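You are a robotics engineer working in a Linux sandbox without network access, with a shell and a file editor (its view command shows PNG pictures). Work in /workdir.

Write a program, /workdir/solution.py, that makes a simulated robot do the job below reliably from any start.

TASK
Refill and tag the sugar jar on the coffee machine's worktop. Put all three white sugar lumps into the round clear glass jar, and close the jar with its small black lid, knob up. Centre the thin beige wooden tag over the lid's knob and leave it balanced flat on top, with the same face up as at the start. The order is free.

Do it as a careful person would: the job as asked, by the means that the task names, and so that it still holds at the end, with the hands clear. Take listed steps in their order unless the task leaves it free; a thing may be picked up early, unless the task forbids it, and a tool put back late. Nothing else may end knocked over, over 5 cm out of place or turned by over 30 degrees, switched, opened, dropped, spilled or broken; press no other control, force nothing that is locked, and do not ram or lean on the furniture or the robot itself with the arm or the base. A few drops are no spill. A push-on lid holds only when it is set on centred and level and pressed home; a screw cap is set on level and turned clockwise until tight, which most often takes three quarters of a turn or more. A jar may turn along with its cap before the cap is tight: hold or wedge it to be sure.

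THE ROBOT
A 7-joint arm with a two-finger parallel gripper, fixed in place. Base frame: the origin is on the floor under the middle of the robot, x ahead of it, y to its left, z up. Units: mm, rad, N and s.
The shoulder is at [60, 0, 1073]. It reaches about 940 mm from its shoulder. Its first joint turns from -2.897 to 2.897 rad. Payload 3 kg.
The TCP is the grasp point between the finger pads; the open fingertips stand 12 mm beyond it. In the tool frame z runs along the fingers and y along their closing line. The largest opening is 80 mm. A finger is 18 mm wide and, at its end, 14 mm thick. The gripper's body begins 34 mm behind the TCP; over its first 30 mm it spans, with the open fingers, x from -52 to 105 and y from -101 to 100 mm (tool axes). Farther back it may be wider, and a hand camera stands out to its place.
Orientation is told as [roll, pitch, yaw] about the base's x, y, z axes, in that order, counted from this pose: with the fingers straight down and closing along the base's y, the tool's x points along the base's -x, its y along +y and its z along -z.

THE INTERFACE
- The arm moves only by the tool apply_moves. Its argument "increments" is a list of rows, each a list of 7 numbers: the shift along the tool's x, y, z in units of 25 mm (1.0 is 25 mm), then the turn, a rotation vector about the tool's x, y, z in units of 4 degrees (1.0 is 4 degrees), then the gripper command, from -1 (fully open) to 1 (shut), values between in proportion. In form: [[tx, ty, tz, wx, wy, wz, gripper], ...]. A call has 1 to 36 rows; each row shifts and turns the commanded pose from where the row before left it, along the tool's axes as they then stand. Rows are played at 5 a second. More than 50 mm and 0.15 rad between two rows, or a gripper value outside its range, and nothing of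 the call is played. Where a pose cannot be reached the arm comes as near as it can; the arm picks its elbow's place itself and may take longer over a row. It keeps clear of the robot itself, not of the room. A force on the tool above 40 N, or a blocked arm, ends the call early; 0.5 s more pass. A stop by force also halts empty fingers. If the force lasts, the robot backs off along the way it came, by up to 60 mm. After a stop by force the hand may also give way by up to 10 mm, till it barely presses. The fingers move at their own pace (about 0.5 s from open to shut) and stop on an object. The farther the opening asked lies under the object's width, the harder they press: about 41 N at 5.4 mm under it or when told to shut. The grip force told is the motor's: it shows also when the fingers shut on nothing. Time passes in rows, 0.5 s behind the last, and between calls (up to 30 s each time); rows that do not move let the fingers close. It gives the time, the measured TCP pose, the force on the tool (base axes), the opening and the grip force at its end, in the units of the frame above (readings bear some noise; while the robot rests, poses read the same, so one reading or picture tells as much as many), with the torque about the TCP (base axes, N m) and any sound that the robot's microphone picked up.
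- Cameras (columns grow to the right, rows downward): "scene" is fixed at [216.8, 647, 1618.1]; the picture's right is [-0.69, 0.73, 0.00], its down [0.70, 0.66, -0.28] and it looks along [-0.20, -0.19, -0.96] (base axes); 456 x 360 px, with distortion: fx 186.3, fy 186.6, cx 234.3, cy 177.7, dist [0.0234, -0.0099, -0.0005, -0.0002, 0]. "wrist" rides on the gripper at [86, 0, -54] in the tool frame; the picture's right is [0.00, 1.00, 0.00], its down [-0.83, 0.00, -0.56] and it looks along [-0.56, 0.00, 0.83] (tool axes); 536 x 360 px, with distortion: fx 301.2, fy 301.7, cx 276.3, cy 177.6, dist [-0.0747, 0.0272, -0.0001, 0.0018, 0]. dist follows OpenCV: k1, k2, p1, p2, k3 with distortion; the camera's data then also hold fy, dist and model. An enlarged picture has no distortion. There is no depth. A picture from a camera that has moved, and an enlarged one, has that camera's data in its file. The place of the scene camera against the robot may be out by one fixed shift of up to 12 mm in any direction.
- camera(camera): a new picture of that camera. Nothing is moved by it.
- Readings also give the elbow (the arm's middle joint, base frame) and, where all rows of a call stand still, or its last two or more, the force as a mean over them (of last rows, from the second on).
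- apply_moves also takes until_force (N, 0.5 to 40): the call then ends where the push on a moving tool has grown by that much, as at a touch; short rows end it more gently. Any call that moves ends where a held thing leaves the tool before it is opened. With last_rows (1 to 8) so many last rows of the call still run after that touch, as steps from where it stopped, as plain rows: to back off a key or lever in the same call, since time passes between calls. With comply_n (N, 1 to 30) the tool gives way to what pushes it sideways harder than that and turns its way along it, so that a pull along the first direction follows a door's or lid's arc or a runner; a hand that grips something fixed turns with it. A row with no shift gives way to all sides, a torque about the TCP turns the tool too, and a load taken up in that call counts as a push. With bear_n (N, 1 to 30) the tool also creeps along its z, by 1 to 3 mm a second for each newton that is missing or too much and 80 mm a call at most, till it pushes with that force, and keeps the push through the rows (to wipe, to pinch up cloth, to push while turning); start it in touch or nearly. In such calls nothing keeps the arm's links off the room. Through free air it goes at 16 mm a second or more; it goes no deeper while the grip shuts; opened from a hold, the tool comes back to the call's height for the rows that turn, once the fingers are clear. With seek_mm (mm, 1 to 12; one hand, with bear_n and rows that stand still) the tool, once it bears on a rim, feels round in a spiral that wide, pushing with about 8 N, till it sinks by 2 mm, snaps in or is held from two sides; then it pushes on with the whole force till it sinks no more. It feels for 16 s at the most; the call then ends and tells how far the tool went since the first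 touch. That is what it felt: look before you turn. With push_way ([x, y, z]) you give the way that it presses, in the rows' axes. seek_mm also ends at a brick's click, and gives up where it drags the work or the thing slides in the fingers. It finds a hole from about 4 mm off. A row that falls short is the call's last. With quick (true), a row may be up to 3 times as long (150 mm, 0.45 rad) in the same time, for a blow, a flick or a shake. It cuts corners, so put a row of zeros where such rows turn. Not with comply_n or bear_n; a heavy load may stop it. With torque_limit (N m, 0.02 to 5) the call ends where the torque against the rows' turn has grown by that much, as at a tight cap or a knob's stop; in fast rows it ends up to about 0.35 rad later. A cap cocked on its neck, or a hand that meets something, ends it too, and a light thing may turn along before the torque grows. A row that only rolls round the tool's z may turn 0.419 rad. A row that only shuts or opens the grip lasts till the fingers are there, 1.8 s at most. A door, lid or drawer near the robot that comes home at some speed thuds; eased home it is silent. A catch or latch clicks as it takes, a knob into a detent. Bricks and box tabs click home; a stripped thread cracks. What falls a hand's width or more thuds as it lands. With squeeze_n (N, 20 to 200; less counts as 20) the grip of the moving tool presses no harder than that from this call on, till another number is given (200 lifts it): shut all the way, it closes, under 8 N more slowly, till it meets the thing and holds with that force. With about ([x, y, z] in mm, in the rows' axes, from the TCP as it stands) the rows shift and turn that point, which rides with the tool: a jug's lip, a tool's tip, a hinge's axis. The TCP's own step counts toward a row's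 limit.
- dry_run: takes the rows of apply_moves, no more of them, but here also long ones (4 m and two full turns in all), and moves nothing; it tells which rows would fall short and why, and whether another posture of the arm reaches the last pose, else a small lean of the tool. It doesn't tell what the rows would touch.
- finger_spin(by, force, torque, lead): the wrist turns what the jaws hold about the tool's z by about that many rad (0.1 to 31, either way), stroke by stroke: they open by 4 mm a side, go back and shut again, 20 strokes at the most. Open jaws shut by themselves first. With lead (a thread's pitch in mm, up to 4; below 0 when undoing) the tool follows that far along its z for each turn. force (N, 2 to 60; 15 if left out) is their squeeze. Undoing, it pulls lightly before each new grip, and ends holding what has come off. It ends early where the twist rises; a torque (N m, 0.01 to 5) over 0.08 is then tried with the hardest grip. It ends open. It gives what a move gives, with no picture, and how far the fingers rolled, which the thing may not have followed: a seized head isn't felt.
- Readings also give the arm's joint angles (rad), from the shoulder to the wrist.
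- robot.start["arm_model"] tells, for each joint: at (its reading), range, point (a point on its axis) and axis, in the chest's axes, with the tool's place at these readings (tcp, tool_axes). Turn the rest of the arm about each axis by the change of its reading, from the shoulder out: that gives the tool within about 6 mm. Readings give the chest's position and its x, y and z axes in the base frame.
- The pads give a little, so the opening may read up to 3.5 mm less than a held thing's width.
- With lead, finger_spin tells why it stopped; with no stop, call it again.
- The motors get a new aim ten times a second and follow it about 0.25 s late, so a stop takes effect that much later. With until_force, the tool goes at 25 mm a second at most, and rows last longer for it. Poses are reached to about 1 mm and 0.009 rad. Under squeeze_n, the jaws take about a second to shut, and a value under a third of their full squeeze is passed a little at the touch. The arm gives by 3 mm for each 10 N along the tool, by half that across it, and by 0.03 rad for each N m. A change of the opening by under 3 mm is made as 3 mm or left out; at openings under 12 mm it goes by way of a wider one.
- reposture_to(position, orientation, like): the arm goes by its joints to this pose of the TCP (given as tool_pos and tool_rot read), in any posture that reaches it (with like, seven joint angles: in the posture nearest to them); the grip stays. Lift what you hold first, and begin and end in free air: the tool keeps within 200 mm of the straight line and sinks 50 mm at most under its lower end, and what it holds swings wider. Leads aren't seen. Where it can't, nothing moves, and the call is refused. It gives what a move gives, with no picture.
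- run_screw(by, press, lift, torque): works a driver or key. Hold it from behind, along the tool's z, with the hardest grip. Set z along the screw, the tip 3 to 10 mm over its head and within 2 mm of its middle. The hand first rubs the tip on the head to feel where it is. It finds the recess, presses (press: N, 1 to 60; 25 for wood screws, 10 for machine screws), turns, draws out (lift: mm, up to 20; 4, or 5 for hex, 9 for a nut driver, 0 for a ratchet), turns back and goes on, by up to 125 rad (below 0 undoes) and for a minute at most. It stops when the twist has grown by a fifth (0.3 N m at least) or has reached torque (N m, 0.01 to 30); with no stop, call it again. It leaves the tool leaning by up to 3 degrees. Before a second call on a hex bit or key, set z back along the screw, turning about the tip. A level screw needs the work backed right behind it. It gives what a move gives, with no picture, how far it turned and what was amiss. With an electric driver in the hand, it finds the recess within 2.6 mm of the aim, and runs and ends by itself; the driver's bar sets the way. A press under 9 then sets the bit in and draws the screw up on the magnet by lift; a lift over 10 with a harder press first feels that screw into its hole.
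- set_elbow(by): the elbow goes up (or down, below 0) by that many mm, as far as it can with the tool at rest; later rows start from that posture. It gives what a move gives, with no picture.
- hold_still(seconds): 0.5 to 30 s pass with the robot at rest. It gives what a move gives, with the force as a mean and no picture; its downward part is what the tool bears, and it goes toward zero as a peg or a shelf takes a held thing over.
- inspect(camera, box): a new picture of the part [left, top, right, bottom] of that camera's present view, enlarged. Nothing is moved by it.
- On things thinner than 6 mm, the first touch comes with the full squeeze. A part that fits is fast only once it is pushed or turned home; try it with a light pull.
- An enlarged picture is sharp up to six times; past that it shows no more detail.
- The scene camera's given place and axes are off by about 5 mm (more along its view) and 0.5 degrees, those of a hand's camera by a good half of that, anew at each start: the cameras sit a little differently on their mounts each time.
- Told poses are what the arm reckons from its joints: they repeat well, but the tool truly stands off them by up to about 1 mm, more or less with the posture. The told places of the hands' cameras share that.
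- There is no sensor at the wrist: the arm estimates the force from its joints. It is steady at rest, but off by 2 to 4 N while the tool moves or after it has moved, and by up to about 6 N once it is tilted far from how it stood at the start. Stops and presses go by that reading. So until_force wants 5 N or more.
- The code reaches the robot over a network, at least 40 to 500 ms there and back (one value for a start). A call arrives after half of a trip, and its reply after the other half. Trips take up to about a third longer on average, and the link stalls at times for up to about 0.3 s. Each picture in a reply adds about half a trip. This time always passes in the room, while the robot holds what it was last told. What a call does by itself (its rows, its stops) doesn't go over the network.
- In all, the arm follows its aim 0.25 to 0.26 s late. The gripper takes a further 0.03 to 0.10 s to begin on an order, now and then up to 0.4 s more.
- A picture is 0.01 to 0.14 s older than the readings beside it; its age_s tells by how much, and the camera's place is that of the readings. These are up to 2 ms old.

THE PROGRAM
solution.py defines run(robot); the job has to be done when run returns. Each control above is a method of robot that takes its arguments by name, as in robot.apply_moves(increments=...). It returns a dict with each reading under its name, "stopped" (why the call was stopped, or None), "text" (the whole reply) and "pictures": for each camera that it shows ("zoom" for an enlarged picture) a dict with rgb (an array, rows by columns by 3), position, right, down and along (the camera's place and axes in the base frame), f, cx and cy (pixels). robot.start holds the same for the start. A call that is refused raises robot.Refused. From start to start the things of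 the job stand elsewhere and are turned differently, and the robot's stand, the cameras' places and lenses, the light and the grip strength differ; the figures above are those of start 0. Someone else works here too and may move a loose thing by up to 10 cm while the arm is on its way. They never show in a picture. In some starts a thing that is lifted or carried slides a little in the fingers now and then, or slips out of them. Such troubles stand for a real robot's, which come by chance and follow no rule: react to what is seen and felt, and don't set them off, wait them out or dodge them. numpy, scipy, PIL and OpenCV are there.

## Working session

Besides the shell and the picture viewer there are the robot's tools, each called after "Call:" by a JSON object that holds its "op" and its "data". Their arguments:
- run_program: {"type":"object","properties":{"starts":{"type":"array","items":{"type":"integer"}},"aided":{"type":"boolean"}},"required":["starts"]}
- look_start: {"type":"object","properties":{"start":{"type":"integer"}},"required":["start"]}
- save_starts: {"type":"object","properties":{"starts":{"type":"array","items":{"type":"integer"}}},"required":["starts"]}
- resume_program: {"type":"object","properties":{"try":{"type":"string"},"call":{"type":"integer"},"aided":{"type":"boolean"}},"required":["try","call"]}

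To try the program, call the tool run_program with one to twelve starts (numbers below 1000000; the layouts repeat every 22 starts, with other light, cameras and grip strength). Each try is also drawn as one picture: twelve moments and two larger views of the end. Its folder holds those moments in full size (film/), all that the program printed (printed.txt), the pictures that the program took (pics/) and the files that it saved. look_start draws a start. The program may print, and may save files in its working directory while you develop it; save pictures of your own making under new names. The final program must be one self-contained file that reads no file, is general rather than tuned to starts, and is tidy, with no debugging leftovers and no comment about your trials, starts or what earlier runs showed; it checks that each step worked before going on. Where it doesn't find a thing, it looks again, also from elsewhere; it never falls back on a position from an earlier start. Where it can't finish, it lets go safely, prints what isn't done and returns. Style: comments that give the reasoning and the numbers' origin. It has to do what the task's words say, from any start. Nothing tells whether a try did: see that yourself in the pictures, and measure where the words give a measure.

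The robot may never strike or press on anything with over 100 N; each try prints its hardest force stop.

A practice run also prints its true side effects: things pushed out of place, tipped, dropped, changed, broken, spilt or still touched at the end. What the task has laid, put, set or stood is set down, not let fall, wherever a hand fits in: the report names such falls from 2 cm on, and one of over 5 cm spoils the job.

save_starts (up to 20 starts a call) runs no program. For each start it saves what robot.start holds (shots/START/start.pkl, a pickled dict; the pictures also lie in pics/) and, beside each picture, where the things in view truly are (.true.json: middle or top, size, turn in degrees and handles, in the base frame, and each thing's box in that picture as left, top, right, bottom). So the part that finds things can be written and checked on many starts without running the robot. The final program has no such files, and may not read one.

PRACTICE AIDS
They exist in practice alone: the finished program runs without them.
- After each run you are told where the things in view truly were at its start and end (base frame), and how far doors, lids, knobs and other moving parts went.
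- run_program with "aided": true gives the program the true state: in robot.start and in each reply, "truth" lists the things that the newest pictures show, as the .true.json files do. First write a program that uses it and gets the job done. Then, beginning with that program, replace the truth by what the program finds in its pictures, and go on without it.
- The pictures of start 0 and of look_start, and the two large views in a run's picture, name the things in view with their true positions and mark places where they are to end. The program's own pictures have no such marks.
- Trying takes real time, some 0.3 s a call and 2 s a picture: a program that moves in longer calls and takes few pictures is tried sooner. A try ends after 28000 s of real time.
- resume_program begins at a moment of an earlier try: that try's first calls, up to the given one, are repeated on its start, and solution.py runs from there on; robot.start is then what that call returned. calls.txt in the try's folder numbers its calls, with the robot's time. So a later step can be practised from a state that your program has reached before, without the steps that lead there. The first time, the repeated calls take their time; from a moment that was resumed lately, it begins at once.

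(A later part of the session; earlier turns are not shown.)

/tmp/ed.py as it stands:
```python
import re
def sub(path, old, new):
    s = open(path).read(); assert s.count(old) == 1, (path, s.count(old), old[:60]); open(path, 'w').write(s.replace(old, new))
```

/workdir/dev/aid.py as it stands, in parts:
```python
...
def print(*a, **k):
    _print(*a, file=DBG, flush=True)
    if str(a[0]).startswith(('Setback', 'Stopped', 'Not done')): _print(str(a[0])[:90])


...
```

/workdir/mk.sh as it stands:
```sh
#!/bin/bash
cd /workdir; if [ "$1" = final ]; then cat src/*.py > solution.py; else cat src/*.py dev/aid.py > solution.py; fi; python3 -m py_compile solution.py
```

Call:
{"op": "run_program", "data": {"starts": [204,205,206,207,208,209,210,211,212,213,214,215]}}

```text
start 204: the program ran to its end; ended at 880 s after 419 calls; force stops 0; side effects: none; picture: runs/068_start204/film.png
truly, at the start (base frame, mm): sugar lump middle [360.0, 315.0, 921.0], turned -40.0 degrees; sugar lump jar middle [621.0, 441.0, 962.0], turned 27.0 degrees; sugar lump middle [682.0, 385.0, 921.0], turned -135.0 degrees; sugar lump middle [519.0, 252.0, 921.0], turned -81.0 degrees; sugar jar lid middle [856.0, 64.0, 941.0], turned -45.0 degrees; wooden jar tag middle [687.0, 141.0, 917.0], turned -21.0 degrees; brew button middle [666.0, 270.0, 1114.0], slid to -0.0 (shut 0.0, open 3.0)
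truly, at the end (base frame, mm): sugar lump middle [601.0, 458.0, 929.0], turned 148.0 degrees; sugar lump jar middle [609.0, 479.0, 962.0], turned 29.0 degrees; sugar lump middle [626.0, 460.0, 927.0], turned -132.0 degrees; sugar lump middle [608.0, 478.0, 927.0], turned -111.0 degrees; sugar jar lid middle [611.0, 480.0, 1022.0], turned -69.0 degrees; wooden jar tag middle [610.0, 480.0, 1042.0], turned 45.0 degrees; brew button middle [666.0, 270.0, 1114.0], slid to -0.0 (shut 0.0, open 3.0); brewer pod lid middle [723.0, 298.0, 1190.0], turned to -0.0 degrees (shut 0.0, open 85.0); brewer cup size dial middle [797.0, 263.0, 1119.0], turned to 0.0 degrees (shut 0.0, open 90.0); pod coffee brewer middle [785.0, 361.0, 1043.0], turned -45.0 degrees
truly, parts that move: brew button slides from 0 (shut) to 3 (open) mm: -0 at the start, -0 to -0 on the way, -0 at the end; brewer pod lid turns from 0 (shut) to 85 (open) degrees: -0 at the start, -0 to -0 on the way, -0 at the end; brewer cup size dial turns from 0 (shut) to 90 (open) degrees: 0 at the start, 0 to 0 on the way, 0 at the end; coffee corner cupboard left door turns from 0 (shut) to 100 (open) degrees: 0 at the start, 0 to 0 on the way, 0 at the end; range front left knob turns from 0 (shut) to 270 (open) degrees: 0 at the start, 0 to 0 on the way, 0 at the end; coffee corner cupboard right door turns from 0 (shut) to 100 (open) degrees: 0 at the start, 0 to 0 on the way, 0 at the end
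Setback: the arm stopped in row 21: the held thing left the tool; the commanded pose is now the measured one.
Setback: the arm stopped in row 4: the held thing left the tool; the commanded pose is now the measured one.
Setback: the arm stopped in row 22: the held thing left the tool; the commanded pose is now the measured one.

start 205: the program ran to its end; ended at 407 s after 239 calls; force stops 0; side effects: none; picture: runs/068_start205/film.png
truly, at the start (base frame, mm): sugar lump middle [342.0, 617.0, 921.0], turned -73.0 degrees; sugar lump jar middle [263.0, 675.0, 962.0], turned 24.0 degrees; sugar lump middle [531.0, 510.0, 921.0], turned 86.0 degrees; sugar lump middle [434.0, 532.0, 921.0], turned 94.0 degrees; sugar jar lid middle [643.0, 417.0, 941.0], turned -45.0 degrees; wooden jar tag middle [497.0, 332.0, 917.0], turned -64.0 degrees; cork coaster middle [643.0, 417.0, 919.0], turned -45.0 degrees
truly, at the end (base frame, mm): sugar lump middle [286.0, 666.0, 929.0], turned 128.0 degrees; sugar lump jar middle [263.0, 675.0, 962.0], turned 26.0 degrees; sugar lump middle [248.0, 663.0, 927.0], turned 26.0 degrees; sugar lump middle [268.0, 677.0, 927.0], turned 144.0 degrees; sugar jar lid middle [263.0, 675.0, 1022.0], turned -45.0 degrees; wooden jar tag middle [262.0, 674.0, 1042.0], turned -136.0 degrees; brew button middle [453.0, 623.0, 1114.0], slid to -0.0 (shut 0.0, open 3.0); brewer pod lid middle [510.0, 652.0, 1190.0], turned to -0.0 degrees (shut 0.0, open 85.0); brewer cup size dial middle [585.0, 617.0, 1119.0], turned to 0.0 degrees (shut 0.0, open 90.0); pod coffee brewer middle [573.0, 714.0, 1043.0], turned -45.0 degrees
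truly, parts that move: brew button slides from 0 (shut) to 3 (open) mm: -0 at the start, -0 to -0 on the way, -0 at the end; brewer pod lid turns from 0 (shut) to 85 (open) degrees: -0 at the start, -0 to -0 on the way, -0 at the end; brewer cup size dial turns from 0 (shut) to 90 (open) degrees: 0 at the start, 0 to 0 on the way, 0 at the end

start 206: the program ran to its end; ended at 454 s after 253 calls; force stops 0; side effects: none; picture: runs/068_start206/film.png
truly, at the start (base frame, mm): sugar lump jar middle [231.0, 663.0, 962.0], turned 30.0 degrees; sugar lump middle [525.0, 471.0, 921.0], turned 112.0 degrees; sugar jar lid middle [502.0, 346.0, 941.0], turned -45.0 degrees; wooden jar tag middle [351.0, 381.0, 917.0], turned -150.0 degrees
truly, at the end (base frame, mm): sugar lump middle [241.0, 668.0, 927.0], turned 2.0 degrees; sugar lump jar middle [230.0, 663.0, 962.0], turned 30.0 degrees; sugar lump middle [248.0, 648.0, 927.0], turned 151.0 degrees; sugar lump middle [218.0, 667.0, 929.0], turned 8.0 degrees; sugar jar lid middle [230.0, 663.0, 1022.0], turned -113.0 degrees; wooden jar tag middle [229.0, 663.0, 1042.0], turned -23.0 degrees; brew button middle [312.0, 552.0, 1114.0], slid to -0.0 (shut 0.0, open 3.0); brewer pod lid middle [369.0, 581.0, 1190.0], turned to -0.0 degrees (shut 0.0, open 85.0); brewer cup size dial middle [444.0, 546.0, 1119.0], turned to 0.0 degrees (shut 0.0, open 90.0); pod coffee brewer middle [431.0, 643.0, 1043.0], turned -45.0 degrees
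truly, parts that move: brew button slides from 0 (shut) to 3 (open) mm: -0 at the start, -0 to -0 on the way, -0 at the end; brewer pod lid turns from 0 (shut) to 85 (open) degrees: -0 at the start, -0 to -0 on the way, -0 at the end; brewer cup size dial turns from 0 (shut) to 90 (open) degrees: 0 at the start, 0 to 0 on the way, 0 at the end; coffee corner cupboard left door turns from 0 (shut) to 100 (open) degrees: 0 at the start, 0 to 0 on the way, 0 at the end; range front left knob turns from 0 (shut) to 270 (open) degrees: 0 at the start, 0 to 0 on the way, 0 at the end; range back left knob turns from 0 (shut) to 270 (open) degrees: 0 at the start, 0 to 0 on the way, 0 at the end; coffee corner cupboard right door turns from 0 (shut) to 100 (open) degrees: 0 at the start, 0 to 0 on the way, 0 at the end

start 207: the program ran to its end; ended at 414 s after 236 calls; force stops 0; side effects: none; picture: runs/068_start207/film.png
truly, at the start (base frame, mm): sugar lump middle [418.0, 407.0, 921.0], turned -74.0 degrees; sugar lump jar middle [332.0, 750.0, 962.0], turned -150.0 degrees; sugar lump middle [388.0, 446.0, 921.0], turned -21.0 degrees; sugar lump middle [610.0, 477.0, 921.0], turned -177.0 degrees; sugar jar lid middle [679.0, 382.0, 941.0], turned -45.0 degrees; wooden jar tag middle [565.0, 337.0, 917.0], turned 103.0 degrees; brewer pod lid middle [546.0, 616.0, 1190.0], turned to -0.0 degrees (shut 0.0, open 85.0)
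truly, at the end (base frame, mm): sugar lump middle [329.0, 722.0, 929.0], turned 82.0 degrees; sugar lump jar middle [331.0, 749.0, 962.0], turned -151.0 degrees; sugar lump middle [335.0, 759.0, 927.0], turned -32.0 degrees; sugar lump middle [352.0, 733.0, 929.0], turned 99.0 degrees; sugar jar lid middle [333.0, 751.0, 1022.0], turned -45.0 degrees; wooden jar tag middle [334.0, 753.0, 1042.0], turned -90.0 degrees; brew button middle [489.0, 588.0, 1114.0], slid to -0.0 (shut 0.0, open 3.0); brewer pod lid middle [546.0, 616.0, 1190.0], turned to -0.0 degrees (shut 0.0, open 85.0); brewer cup size dial middle [621.0, 581.0, 1119.0], turned to 0.0 degrees (shut 0.0, open 90.0); pod coffee brewer middle [608.0, 679.0, 1043.0], turned -45.0 degrees
truly, parts that move: brewer pod lid turns from 0 (shut) to 85 (open) degrees: -0 at the start, -0 to -0 on the way, -0 at the end; brewer cup size dial turns from 0 (shut) to 90 (open) degrees: 0 at the start, 0 to 0 on the way, 0 at the end; brew button slides from 0 (shut) to 3 (open) mm: -0 at the start, -0 to -0 on the way, -0 at the end

start 208: the program ran to its end; ended at 457 s after 259 calls; force stops 0; side effects: none; picture: runs/068_start208/film.png
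truly, at the start (base frame, mm): sugar lump middle [373.0, 758.0, 921.0], turned 82.0 degrees; sugar lump jar middle [303.0, 622.0, 962.0], turned 174.0 degrees; sugar lump middle [405.0, 552.0, 921.0], turned -29.0 degrees; sugar lump middle [437.0, 450.0, 921.0], turned 69.0 degrees; sugar jar lid middle [679.0, 382.0, 941.0], turned -45.0 degrees; wooden jar tag middle [539.0, 316.0, 917.0], turned 125.0 degrees
truly, at the end (base frame, mm): sugar lump middle [306.0, 625.0, 927.0], turned 173.0 degrees; sugar lump jar middle [303.0, 622.0, 962.0], turned 174.0 degrees; sugar lump middle [288.0, 615.0, 929.0], turned 145.0 degrees; sugar lump middle [306.0, 644.0, 929.0], turned 0.0 degrees; sugar jar lid middle [303.0, 622.0, 1022.0], turned -45.0 degrees; wooden jar tag middle [303.0, 621.0, 1042.0], turned 45.0 degrees; brew button middle [489.0, 588.0, 1114.0], slid to -0.0 (shut 0.0, open 3.0); brewer pod lid middle [546.0, 617.0, 1190.0], turned to -0.0 degrees (shut 0.0, open 85.0); brewer cup size dial middle [620.0, 582.0, 1119.0], turned to 0.0 degrees (shut 0.0, open 90.0); pod coffee brewer middle [608.0, 679.0, 1043.0], turned -45.0 degrees
truly, parts that move: brew button slides from 0 (shut) to 3 (open) mm: -0 at the start, -0 to -0 on the way, -0 at the end; brewer pod lid turns from 0 (shut) to 85 (open) degrees: -0 at the start, -0 to -0 on the way, -0 at the end; brewer cup size dial turns from 0 (shut) to 90 (open) degrees: 0 at the start, 0 to 0 on the way, 0 at the end; coffee corner cupboard left door turns from 0 (shut) to 100 (open) degrees: 0 at the start, 0 to 0 on the way, 0 at the end; range back left knob turns from 0 (shut) to 270 (open) degrees: 0 at the start, 0 to 0 on the way, 0 at the end; coffee corner cupboard right door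 turns from 0 (shut) to 100 (open) degrees: 0 at the start, 0 to 0 on the way, 0 at the end
Setback: the arm stopped in row 4: the held thing left the tool; the commanded pose is now the measured one.

start 209: the program ran to its end; ended at 425 s after 233 calls; force stops 0; side effects: none; picture: runs/068_start209/film.png
truly, at the start (base frame, mm): sugar lump middle [156.0, 595.0, 921.0], turned 103.0 degrees; sugar lump jar middle [360.0, 448.0, 962.0], turned 97.0 degrees; sugar lump middle [419.0, 670.0, 921.0], turned -136.0 degrees; sugar lump middle [231.0, 526.0, 921.0], turned 33.0 degrees; sugar jar lid middle [643.0, 346.0, 941.0], turned -45.0 degrees; wooden jar tag middle [513.0, 295.0, 917.0], turned -92.0 degrees; brew button middle [453.0, 552.0, 1114.0], slid to -0.0 (shut 0.0, open 3.0); brewer pod lid middle [510.0, 581.0, 1190.0], turned to -0.0 degrees (shut 0.0, open 85.0); cork coaster middle [643.0, 346.0, 919.0], turned -45.0 degrees
truly, at the end (base frame, mm): sugar lump middle [360.0, 448.0, 927.0], turned 135.0 degrees; sugar lump jar middle [359.0, 448.0, 962.0], turned 95.0 degrees; sugar lump middle [343.0, 436.0, 927.0], turned -134.0 degrees; sugar jar lid middle [360.0, 448.0, 1022.0], turned -45.0 degrees; wooden jar tag middle [360.0, 449.0, 1042.0], turned -135.0 degrees; brew button middle [453.0, 552.0, 1114.0], slid to -0.0 (shut 0.0, open 3.0); brewer pod lid middle [510.0, 581.0, 1190.0], turned to -0.0 degrees (shut 0.0, open 85.0); brewer cup size dial middle [585.0, 546.0, 1119.0], turned to 0.0 degrees (shut 0.0, open 90.0); pod coffee brewer middle [573.0, 643.0, 1043.0], turned -45.0 degrees
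truly, parts that move: brew button slides from 0 (shut) to 3 (open) mm: -0 at the start, -0 to -0 on the way, -0 at the end; brewer pod lid turns from 0 (shut) to 85 (open) degrees: -0 at the start, -0 to -0 on the way, -0 at the end; brewer cup size dial turns from 0 (shut) to 90 (open) degrees: 0 at the start, 0 to 0 on the way, 0 at the end; coffee corner cupboard left door turns from 0 (shut) to 100 (open) degrees: 0 at the start, 0 to 0 on the way, 0 at the end; range front left knob turns from 0 (shut) to 270 (open) degrees: 0 at the start, 0 to 0 on the way, 0 at the end; range back left knob turns from 0 (shut) to 270 (open) degrees: 0 at the start, 0 to 0 on the way, 0 at the end

start 210: the program ran to its end; ended at 474 s after 263 calls; force stops 0; side effects: none; picture: runs/068_start210/film.png
truly, at the start (base frame, mm): sugar lump middle [351.0, 623.0, 921.0], turned -31.0 degrees; sugar lump jar middle [212.0, 578.0, 962.0], turned -58.0 degrees; sugar lump middle [426.0, 335.0, 921.0], turned -37.0 degrees; sugar lump middle [409.0, 647.0, 921.0], turned -13.0 degrees; sugar jar lid middle [643.0, 346.0, 941.0], turned -45.0 degrees; wooden jar tag middle [546.0, 417.0, 917.0], turned -174.0 degrees; brew button middle [453.0, 552.0, 1114.0], slid to -0.0 (shut 0.0, open 3.0); brewer pod lid middle [510.0, 581.0, 1190.0], turned to -0.0 degrees (shut 0.0, open 85.0); pod coffee brewer middle [573.0, 643.0, 1043.0], turned -45.0 degrees
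truly, at the end (base frame, mm): sugar lump middle [221.0, 587.0, 927.0], turned 20.0 degrees; sugar lump jar middle [212.0, 579.0, 962.0], turned -59.0 degrees; sugar lump middle [212.0, 565.0, 929.0], turned -108.0 degrees; sugar lump middle [201.0, 579.0, 929.0], turned -9.0 degrees; sugar jar lid middle [212.0, 579.0, 1022.0], turned -44.0 degrees; wooden jar tag middle [212.0, 578.0, 1042.0], turned -135.0 degrees; brew button middle [453.0, 552.0, 1114.0], slid to -0.0 (shut 0.0, open 3.0); brewer pod lid middle [510.0, 581.0, 1190.0], turned to -0.0 degrees (shut 0.0, open 85.0); brewer cup size dial middle [585.0, 546.0, 1119.0], turned to 0.0 degrees (shut 0.0, open 90.0); pod coffee brewer middle [573.0, 643.0, 1043.0], turned -45.0 degrees
truly, parts that move: brew button slides from 0 (shut) to 3 (open) mm: -0 at the start, -0 to -0 on the way, -0 at the end; brewer pod lid turns from 0 (shut) to 85 (open) degrees: -0 at the start, -0 to -0 on the way, -0 at the end; brewer cup size dial turns from 0 (shut) to 90 (open) degrees: 0 at the start, 0 to 0 on the way, 0 at the end; coffee corner cupboard right door turns from 0 (shut) to 100 (open) degrees: 0 at the start, 0 to 0 on the way, 0 at the end
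Setback: the arm stopped in row 4: the held thing left the tool; the commanded pose is now the measured one.

start 211: the program ran to its end; ended at 423 s after 238 calls; force stops 0; side effects: none; picture: runs/068_start211/film.png
truly, at the start (base frame, mm): sugar lump middle [356.0, 769.0, 921.0], turned 123.0 degrees; sugar lump jar middle [260.0, 618.0, 962.0], turned 110.0 degrees; sugar lump middle [424.0, 462.0, 921.0], turned -131.0 degrees; sugar lump middle [608.0, 512.0, 921.0], turned -148.0 degrees; sugar jar lid middle [608.0, 382.0, 941.0], turned -45.0 degrees; wooden jar tag middle [427.0, 345.0, 917.0], turned 117.0 degrees
truly, at the end (base frame, mm): sugar lump middle [266.0, 603.0, 929.0], turned -129.0 degrees; sugar lump jar middle [261.0, 618.0, 962.0], turned 111.0 degrees; sugar lump middle [259.0, 620.0, 927.0], turned -129.0 degrees; sugar lump middle [241.0, 630.0, 927.0], turned 136.0 degrees; sugar jar lid middle [260.0, 619.0, 1022.0], turned -45.0 degrees; wooden jar tag middle [260.0, 618.0, 1042.0], turned 45.0 degrees; brew button middle [418.0, 588.0, 1114.0], slid to -0.0 (shut 0.0, open 3.0); brewer pod lid middle [475.0, 616.0, 1190.0], turned to -0.0 degrees (shut 0.0, open 85.0); brewer cup size dial middle [550.0, 581.0, 1119.0], turned to 0.0 degrees (shut 0.0, open 90.0); pod coffee brewer middle [537.0, 679.0, 1043.0], turned -45.0 degrees
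truly, parts that move: brewer pod lid turns from 0 (shut) to 85 (open) degrees: -0 at the start, -0 to -0 on the way, -0 at the end; brew button slides from 0 (shut) to 3 (open) mm: -0 at the start, -0 to -0 on the way, -0 at the end; brewer cup size dial turns from 0 (shut) to 90 (open) degrees: 0 at the start, 0 to 0 on the way, 0 at the end; range front left knob turns from 0 (shut) to 270 (open) degrees: 0 at the start, 0 to 0 on the way, 0 at the end; range back left knob turns from 0 (shut) to 270 (open) degrees: 0 at the start, 0 to 0 on the way, 0 at the end; coffee corner cupboard right door turns from 0 (shut) to 100 (open) degrees: 0 at the start, 0 to 0 on the way, 0 at the end

start 212: the program ran to its end; ended at 465 s after 243 calls; force stops 0; side effects: none; picture: runs/068_start212/film.png
truly, at the start (base frame, mm): sugar lump jar middle [131.0, 616.0, 962.0], turned 21.0 degrees; sugar lump middle [489.0, 258.0, 921.0], turned 141.0 degrees; sugar jar lid middle [573.0, 346.0, 941.0], turned -45.0 degrees; wooden jar tag middle [421.0, 374.0, 917.0], turned 164.0 degrees
truly, at the end (base frame, mm): sugar lump middle [152.0, 614.0, 929.0], turned 171.0 degrees; sugar lump jar middle [131.0, 616.0, 962.0], turned 21.0 degrees; sugar lump middle [130.0, 602.0, 927.0], turned 63.0 degrees; sugar lump middle [145.0, 636.0, 927.0], turned 116.0 degrees; sugar jar lid middle [131.0, 615.0, 1022.0], turned -45.0 degrees; wooden jar tag middle [130.0, 615.0, 1042.0], turned 45.0 degrees; brew button middle [383.0, 552.0, 1114.0], slid to -0.0 (shut 0.0, open 3.0); brewer pod lid middle [440.0, 581.0, 1190.0], turned to -0.0 degrees (shut 0.0, open 85.0); brewer cup size dial middle [515.0, 546.0, 1119.0], turned to 0.0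 degrees (shut 0.0, open 90.0); pod coffee brewer middle [502.0, 643.0, 1043.0], turned -45.0 degrees
truly, parts that move: brew button slides from 0 (shut) to 3 (open) mm: -0 at the start, -0 to -0 on the way, -0 at the end; brewer pod lid turns from 0 (shut) to 85 (open) degrees: -0 at the start, -0 to -0 on the way, -0 at the end; brewer cup size dial turns from 0 (shut) to 90 (open) degrees: 0 at the start, 0 to 0 on the way, 0 at the end; coffee corner cupboard left door turns from 0 (shut) to 100 (open) degrees: 0 at the start, 0 to 0 on the way, 0 at the end; coffee corner cupboard right door turns from 0 (shut) to 100 (open) degrees: 0 at the start, 0 to 0 on the way, 0 at the end; range front left knob turns from 0 (shut) to 270 (open) degrees: 0 at the start, 0 to 0 on the way, 0 at the end; range back left knob turns from 0 (shut) to 270 (open) degrees: 0 at the start, 0 to 0 on the way, 0 at the end

start 213: the program ran to its end; ended at 767 s after 427 calls; force stops 0; side effects: none; picture: runs/068_start213/film.png
truly, at the start (base frame, mm): sugar lump middle [427.0, 597.0, 921.0], turned 139.0 degrees; sugar lump jar middle [374.0, 695.0, 962.0], turned 105.0 degrees; sugar lump middle [586.0, 421.0, 921.0], turned -175.0 degrees; sugar lump middle [591.0, 298.0, 921.0], turned -73.0 degrees; sugar jar lid middle [679.0, 382.0, 941.0], turned -45.0 degrees; wooden jar tag middle [502.0, 378.0, 917.0], turned -139.0 degrees; brewer pod lid middle [546.0, 616.0, 1190.0], turned to -0.0 degrees (shut 0.0, open 85.0); brew button middle [489.0, 588.0, 1114.0], slid to -0.0 (shut 0.0, open 3.0); brewer cup size dial middle [621.0, 581.0, 1119.0], turned to 0.0 degrees (shut 0.0, open 90.0)
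truly, at the end (base frame, mm): sugar lump middle [385.0, 702.0, 927.0], turned 74.0 degrees; sugar lump jar middle [374.0, 695.0, 962.0], turned 105.0 degrees; sugar lump middle [353.0, 679.0, 929.0], turned 97.0 degrees; sugar lump middle [388.0, 680.0, 929.0], turned 23.0 degrees; sugar jar lid middle [374.0, 695.0, 1022.0], turned -100.0 degrees; wooden jar tag middle [373.0, 695.0, 1042.0], turned -179.0 degrees; brew button middle [489.0, 588.0, 1114.0], slid to -0.0 (shut 0.0, open 3.0); brewer pod lid middle [546.0, 616.0, 1190.0], turned to -0.0 degrees (shut 0.0, open 85.0); brewer cup size dial middle [621.0, 581.0, 1119.0], turned to 0.0 degrees (shut 0.0, open 90.0); pod coffee brewer middle [608.0, 679.0, 1043.0], turned -45.0 degrees
truly, parts that move: brewer pod lid turns from 0 (shut) to 85 (open) degrees: -0 at the start, -0 to -0 on the way, -0 at the end; brew button slides from 0 (shut) to 3 (open) mm: -0 at the start, -0 to -0 on the way, -0 at the end; brewer cup size dial turns from 0 (shut) to 90 (open) degrees: 0 at the start, 0 to 0 on the way, 0 at the end; coffee corner cupboard right door turns from 0 (shut) to 100 (open) degrees: 0 at the start, 0 to 0 on the way, 0 at the end; range front left knob turns from 0 (shut) to 270 (open) degrees: 0 at the start, 0 to 0 on the way, 0 at the end; range back left knob turns from 0 (shut) to 270 (open) degrees: 0 at the start, 0 to 0 on the way, 0 at the end; coffee corner cupboard left door turns from 0 (shut) to 100 (open) degrees: 0 at the start, 0 to 0 on the way, 0 at the end
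Setback: the arm stopped in row 8: the held thing left the tool; the commanded pose is now the measured one.
Setback: the arm stopped in row 12: the held thing left the tool; the commanded pose is now the measured one.
Setback: the arm stopped in row 17: the held thing left the tool; the commanded pose is now the measured one.
Setback: the arm stopped in row 26: the held thing left the tool; the commanded pose is now the measured one.

start 214: the program ran to its end; ended at 858 s after 415 calls; force stops 0; side effects: none; picture: runs/068_start214/film.png
truly, at the start (base frame, mm): sugar lump middle [343.0, 475.0, 921.0], turned -86.0 degrees; sugar lump jar middle [334.0, 664.0, 962.0], turned -12.0 degrees; sugar lump middle [519.0, 307.0, 921.0], turned -45.0 degrees; sugar lump middle [638.0, 240.0, 921.0], turned -168.0 degrees; sugar jar lid middle [714.0, 347.0, 941.0], turned -45.0 degrees; wooden jar tag middle [578.0, 285.0, 917.0], turned -145.0 degrees
truly, at the end (base frame, mm): sugar lump middle [352.0, 675.0, 927.0], turned -67.0 degrees; sugar lump jar middle [334.0, 665.0, 962.0], turned -11.0 degrees; sugar lump middle [320.0, 657.0, 927.0], turned -41.0 degrees; sugar lump middle [336.0, 674.0, 929.0], turned 45.0 degrees; sugar jar lid middle [335.0, 665.0, 1022.0], turned -49.0 degrees; wooden jar tag middle [334.0, 665.0, 1042.0], turned 0.0 degrees; brew button middle [524.0, 553.0, 1114.0], slid to -0.0 (shut 0.0, open 3.0); brewer pod lid middle [581.0, 581.0, 1190.0], turned to -0.0 degrees (shut 0.0, open 85.0); brewer cup size dial middle [656.0, 546.0, 1119.0], turned to 0.0 degrees (shut 0.0, open 90.0); pod coffee brewer middle [643.0, 644.0, 1043.0], turned -45.0 degrees
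truly, parts that move: brew button slides from 0 (shut) to 3 (open) mm: -0 at the start, -0 to -0 on the way, -0 at the end; brewer pod lid turns from 0 (shut) to 85 (open) degrees: -0 at the start, -0 to -0 on the way, -0 at the end; brewer cup size dial turns from 0 (shut) to 90 (open) degrees: 0 at the start, 0 to 0 on the way, 0 at the end; coffee corner cupboard left door turns from 0 (shut) to 100 (open) degrees: 0 at the start, 0 to 0 on the way, 0 at the end; coffee corner cupboard right door turns from 0 (shut) to 100 (open) degrees: 0 at the start, 0 to 0 on the way, 0 at the end; range back left knob turns from 0 (shut) to 270 (open) degrees: 0 at the start, 0 to 0 on the way, 0 at the end
Setback: the arm stopped in row 22: the held thing left the tool; the commanded pose is now the measured one.
Setback: the tag isn't to be seen in the fingers.

start 215: the program ran to its end; ended at 428 s after 232 calls; force stops 0; side effects: none; picture: runs/068_start215/film.png
truly, at the start (base frame, mm): sugar lump middle [400.0, 455.0, 921.0], turned -47.0 degrees; sugar lump jar middle [219.0, 619.0, 962.0], turned 64.0 degrees; sugar lump middle [380.0, 689.0, 921.0], turned 156.0 degrees; sugar lump middle [445.0, 323.0, 921.0], turned -151.0 degrees; sugar jar lid middle [643.0, 346.0, 941.0], turned -45.0 degrees; wooden jar tag middle [546.0, 407.0, 917.0], turned -144.0 degrees
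truly, at the end (base frame, mm): sugar lump middle [215.0, 635.0, 927.0], turned -154.0 degrees; sugar lump jar middle [218.0, 621.0, 962.0], turned 62.0 degrees; sugar lump middle [205.0, 617.0, 927.0], turned -125.0 degrees; sugar lump middle [207.0, 598.0, 929.0], turned -159.0 degrees; sugar jar lid middle [218.0, 621.0, 1022.0], turned -45.0 degrees; wooden jar tag middle [218.0, 621.0, 1042.0], turned -135.0 degrees; brew button middle [453.0, 552.0, 1114.0], slid to -0.0 (shut 0.0, open 3.0); brewer pod lid middle [510.0, 581.0, 1190.0], turned to -0.0 degrees (shut 0.0, open 85.0); brewer cup size dial middle [585.0, 546.0, 1119.0], turned to 0.0 degrees (shut 0.0, open 90.0); pod coffee brewer middle [573.0, 643.0, 1043.0], turned -45.0 degrees
truly, parts that move: brew button slides from 0 (shut) to 3 (open) mm: -0 at the start, -0 to -0 on the way, -0 at the end; brewer pod lid turns from 0 (shut) to 85 (open) degrees: -0 at the start, -0 to -0 on the way, -0 at the end; brewer cup size dial turns from 0 (shut) to 90 (open) degrees: 0 at the start, 0 to 0 on the way, 0 at the end; coffee corner cupboard right door turns from 0 (shut) to 100 (open) degrees: 0 at the start, 0 to 0 on the way, 0 at the end
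```

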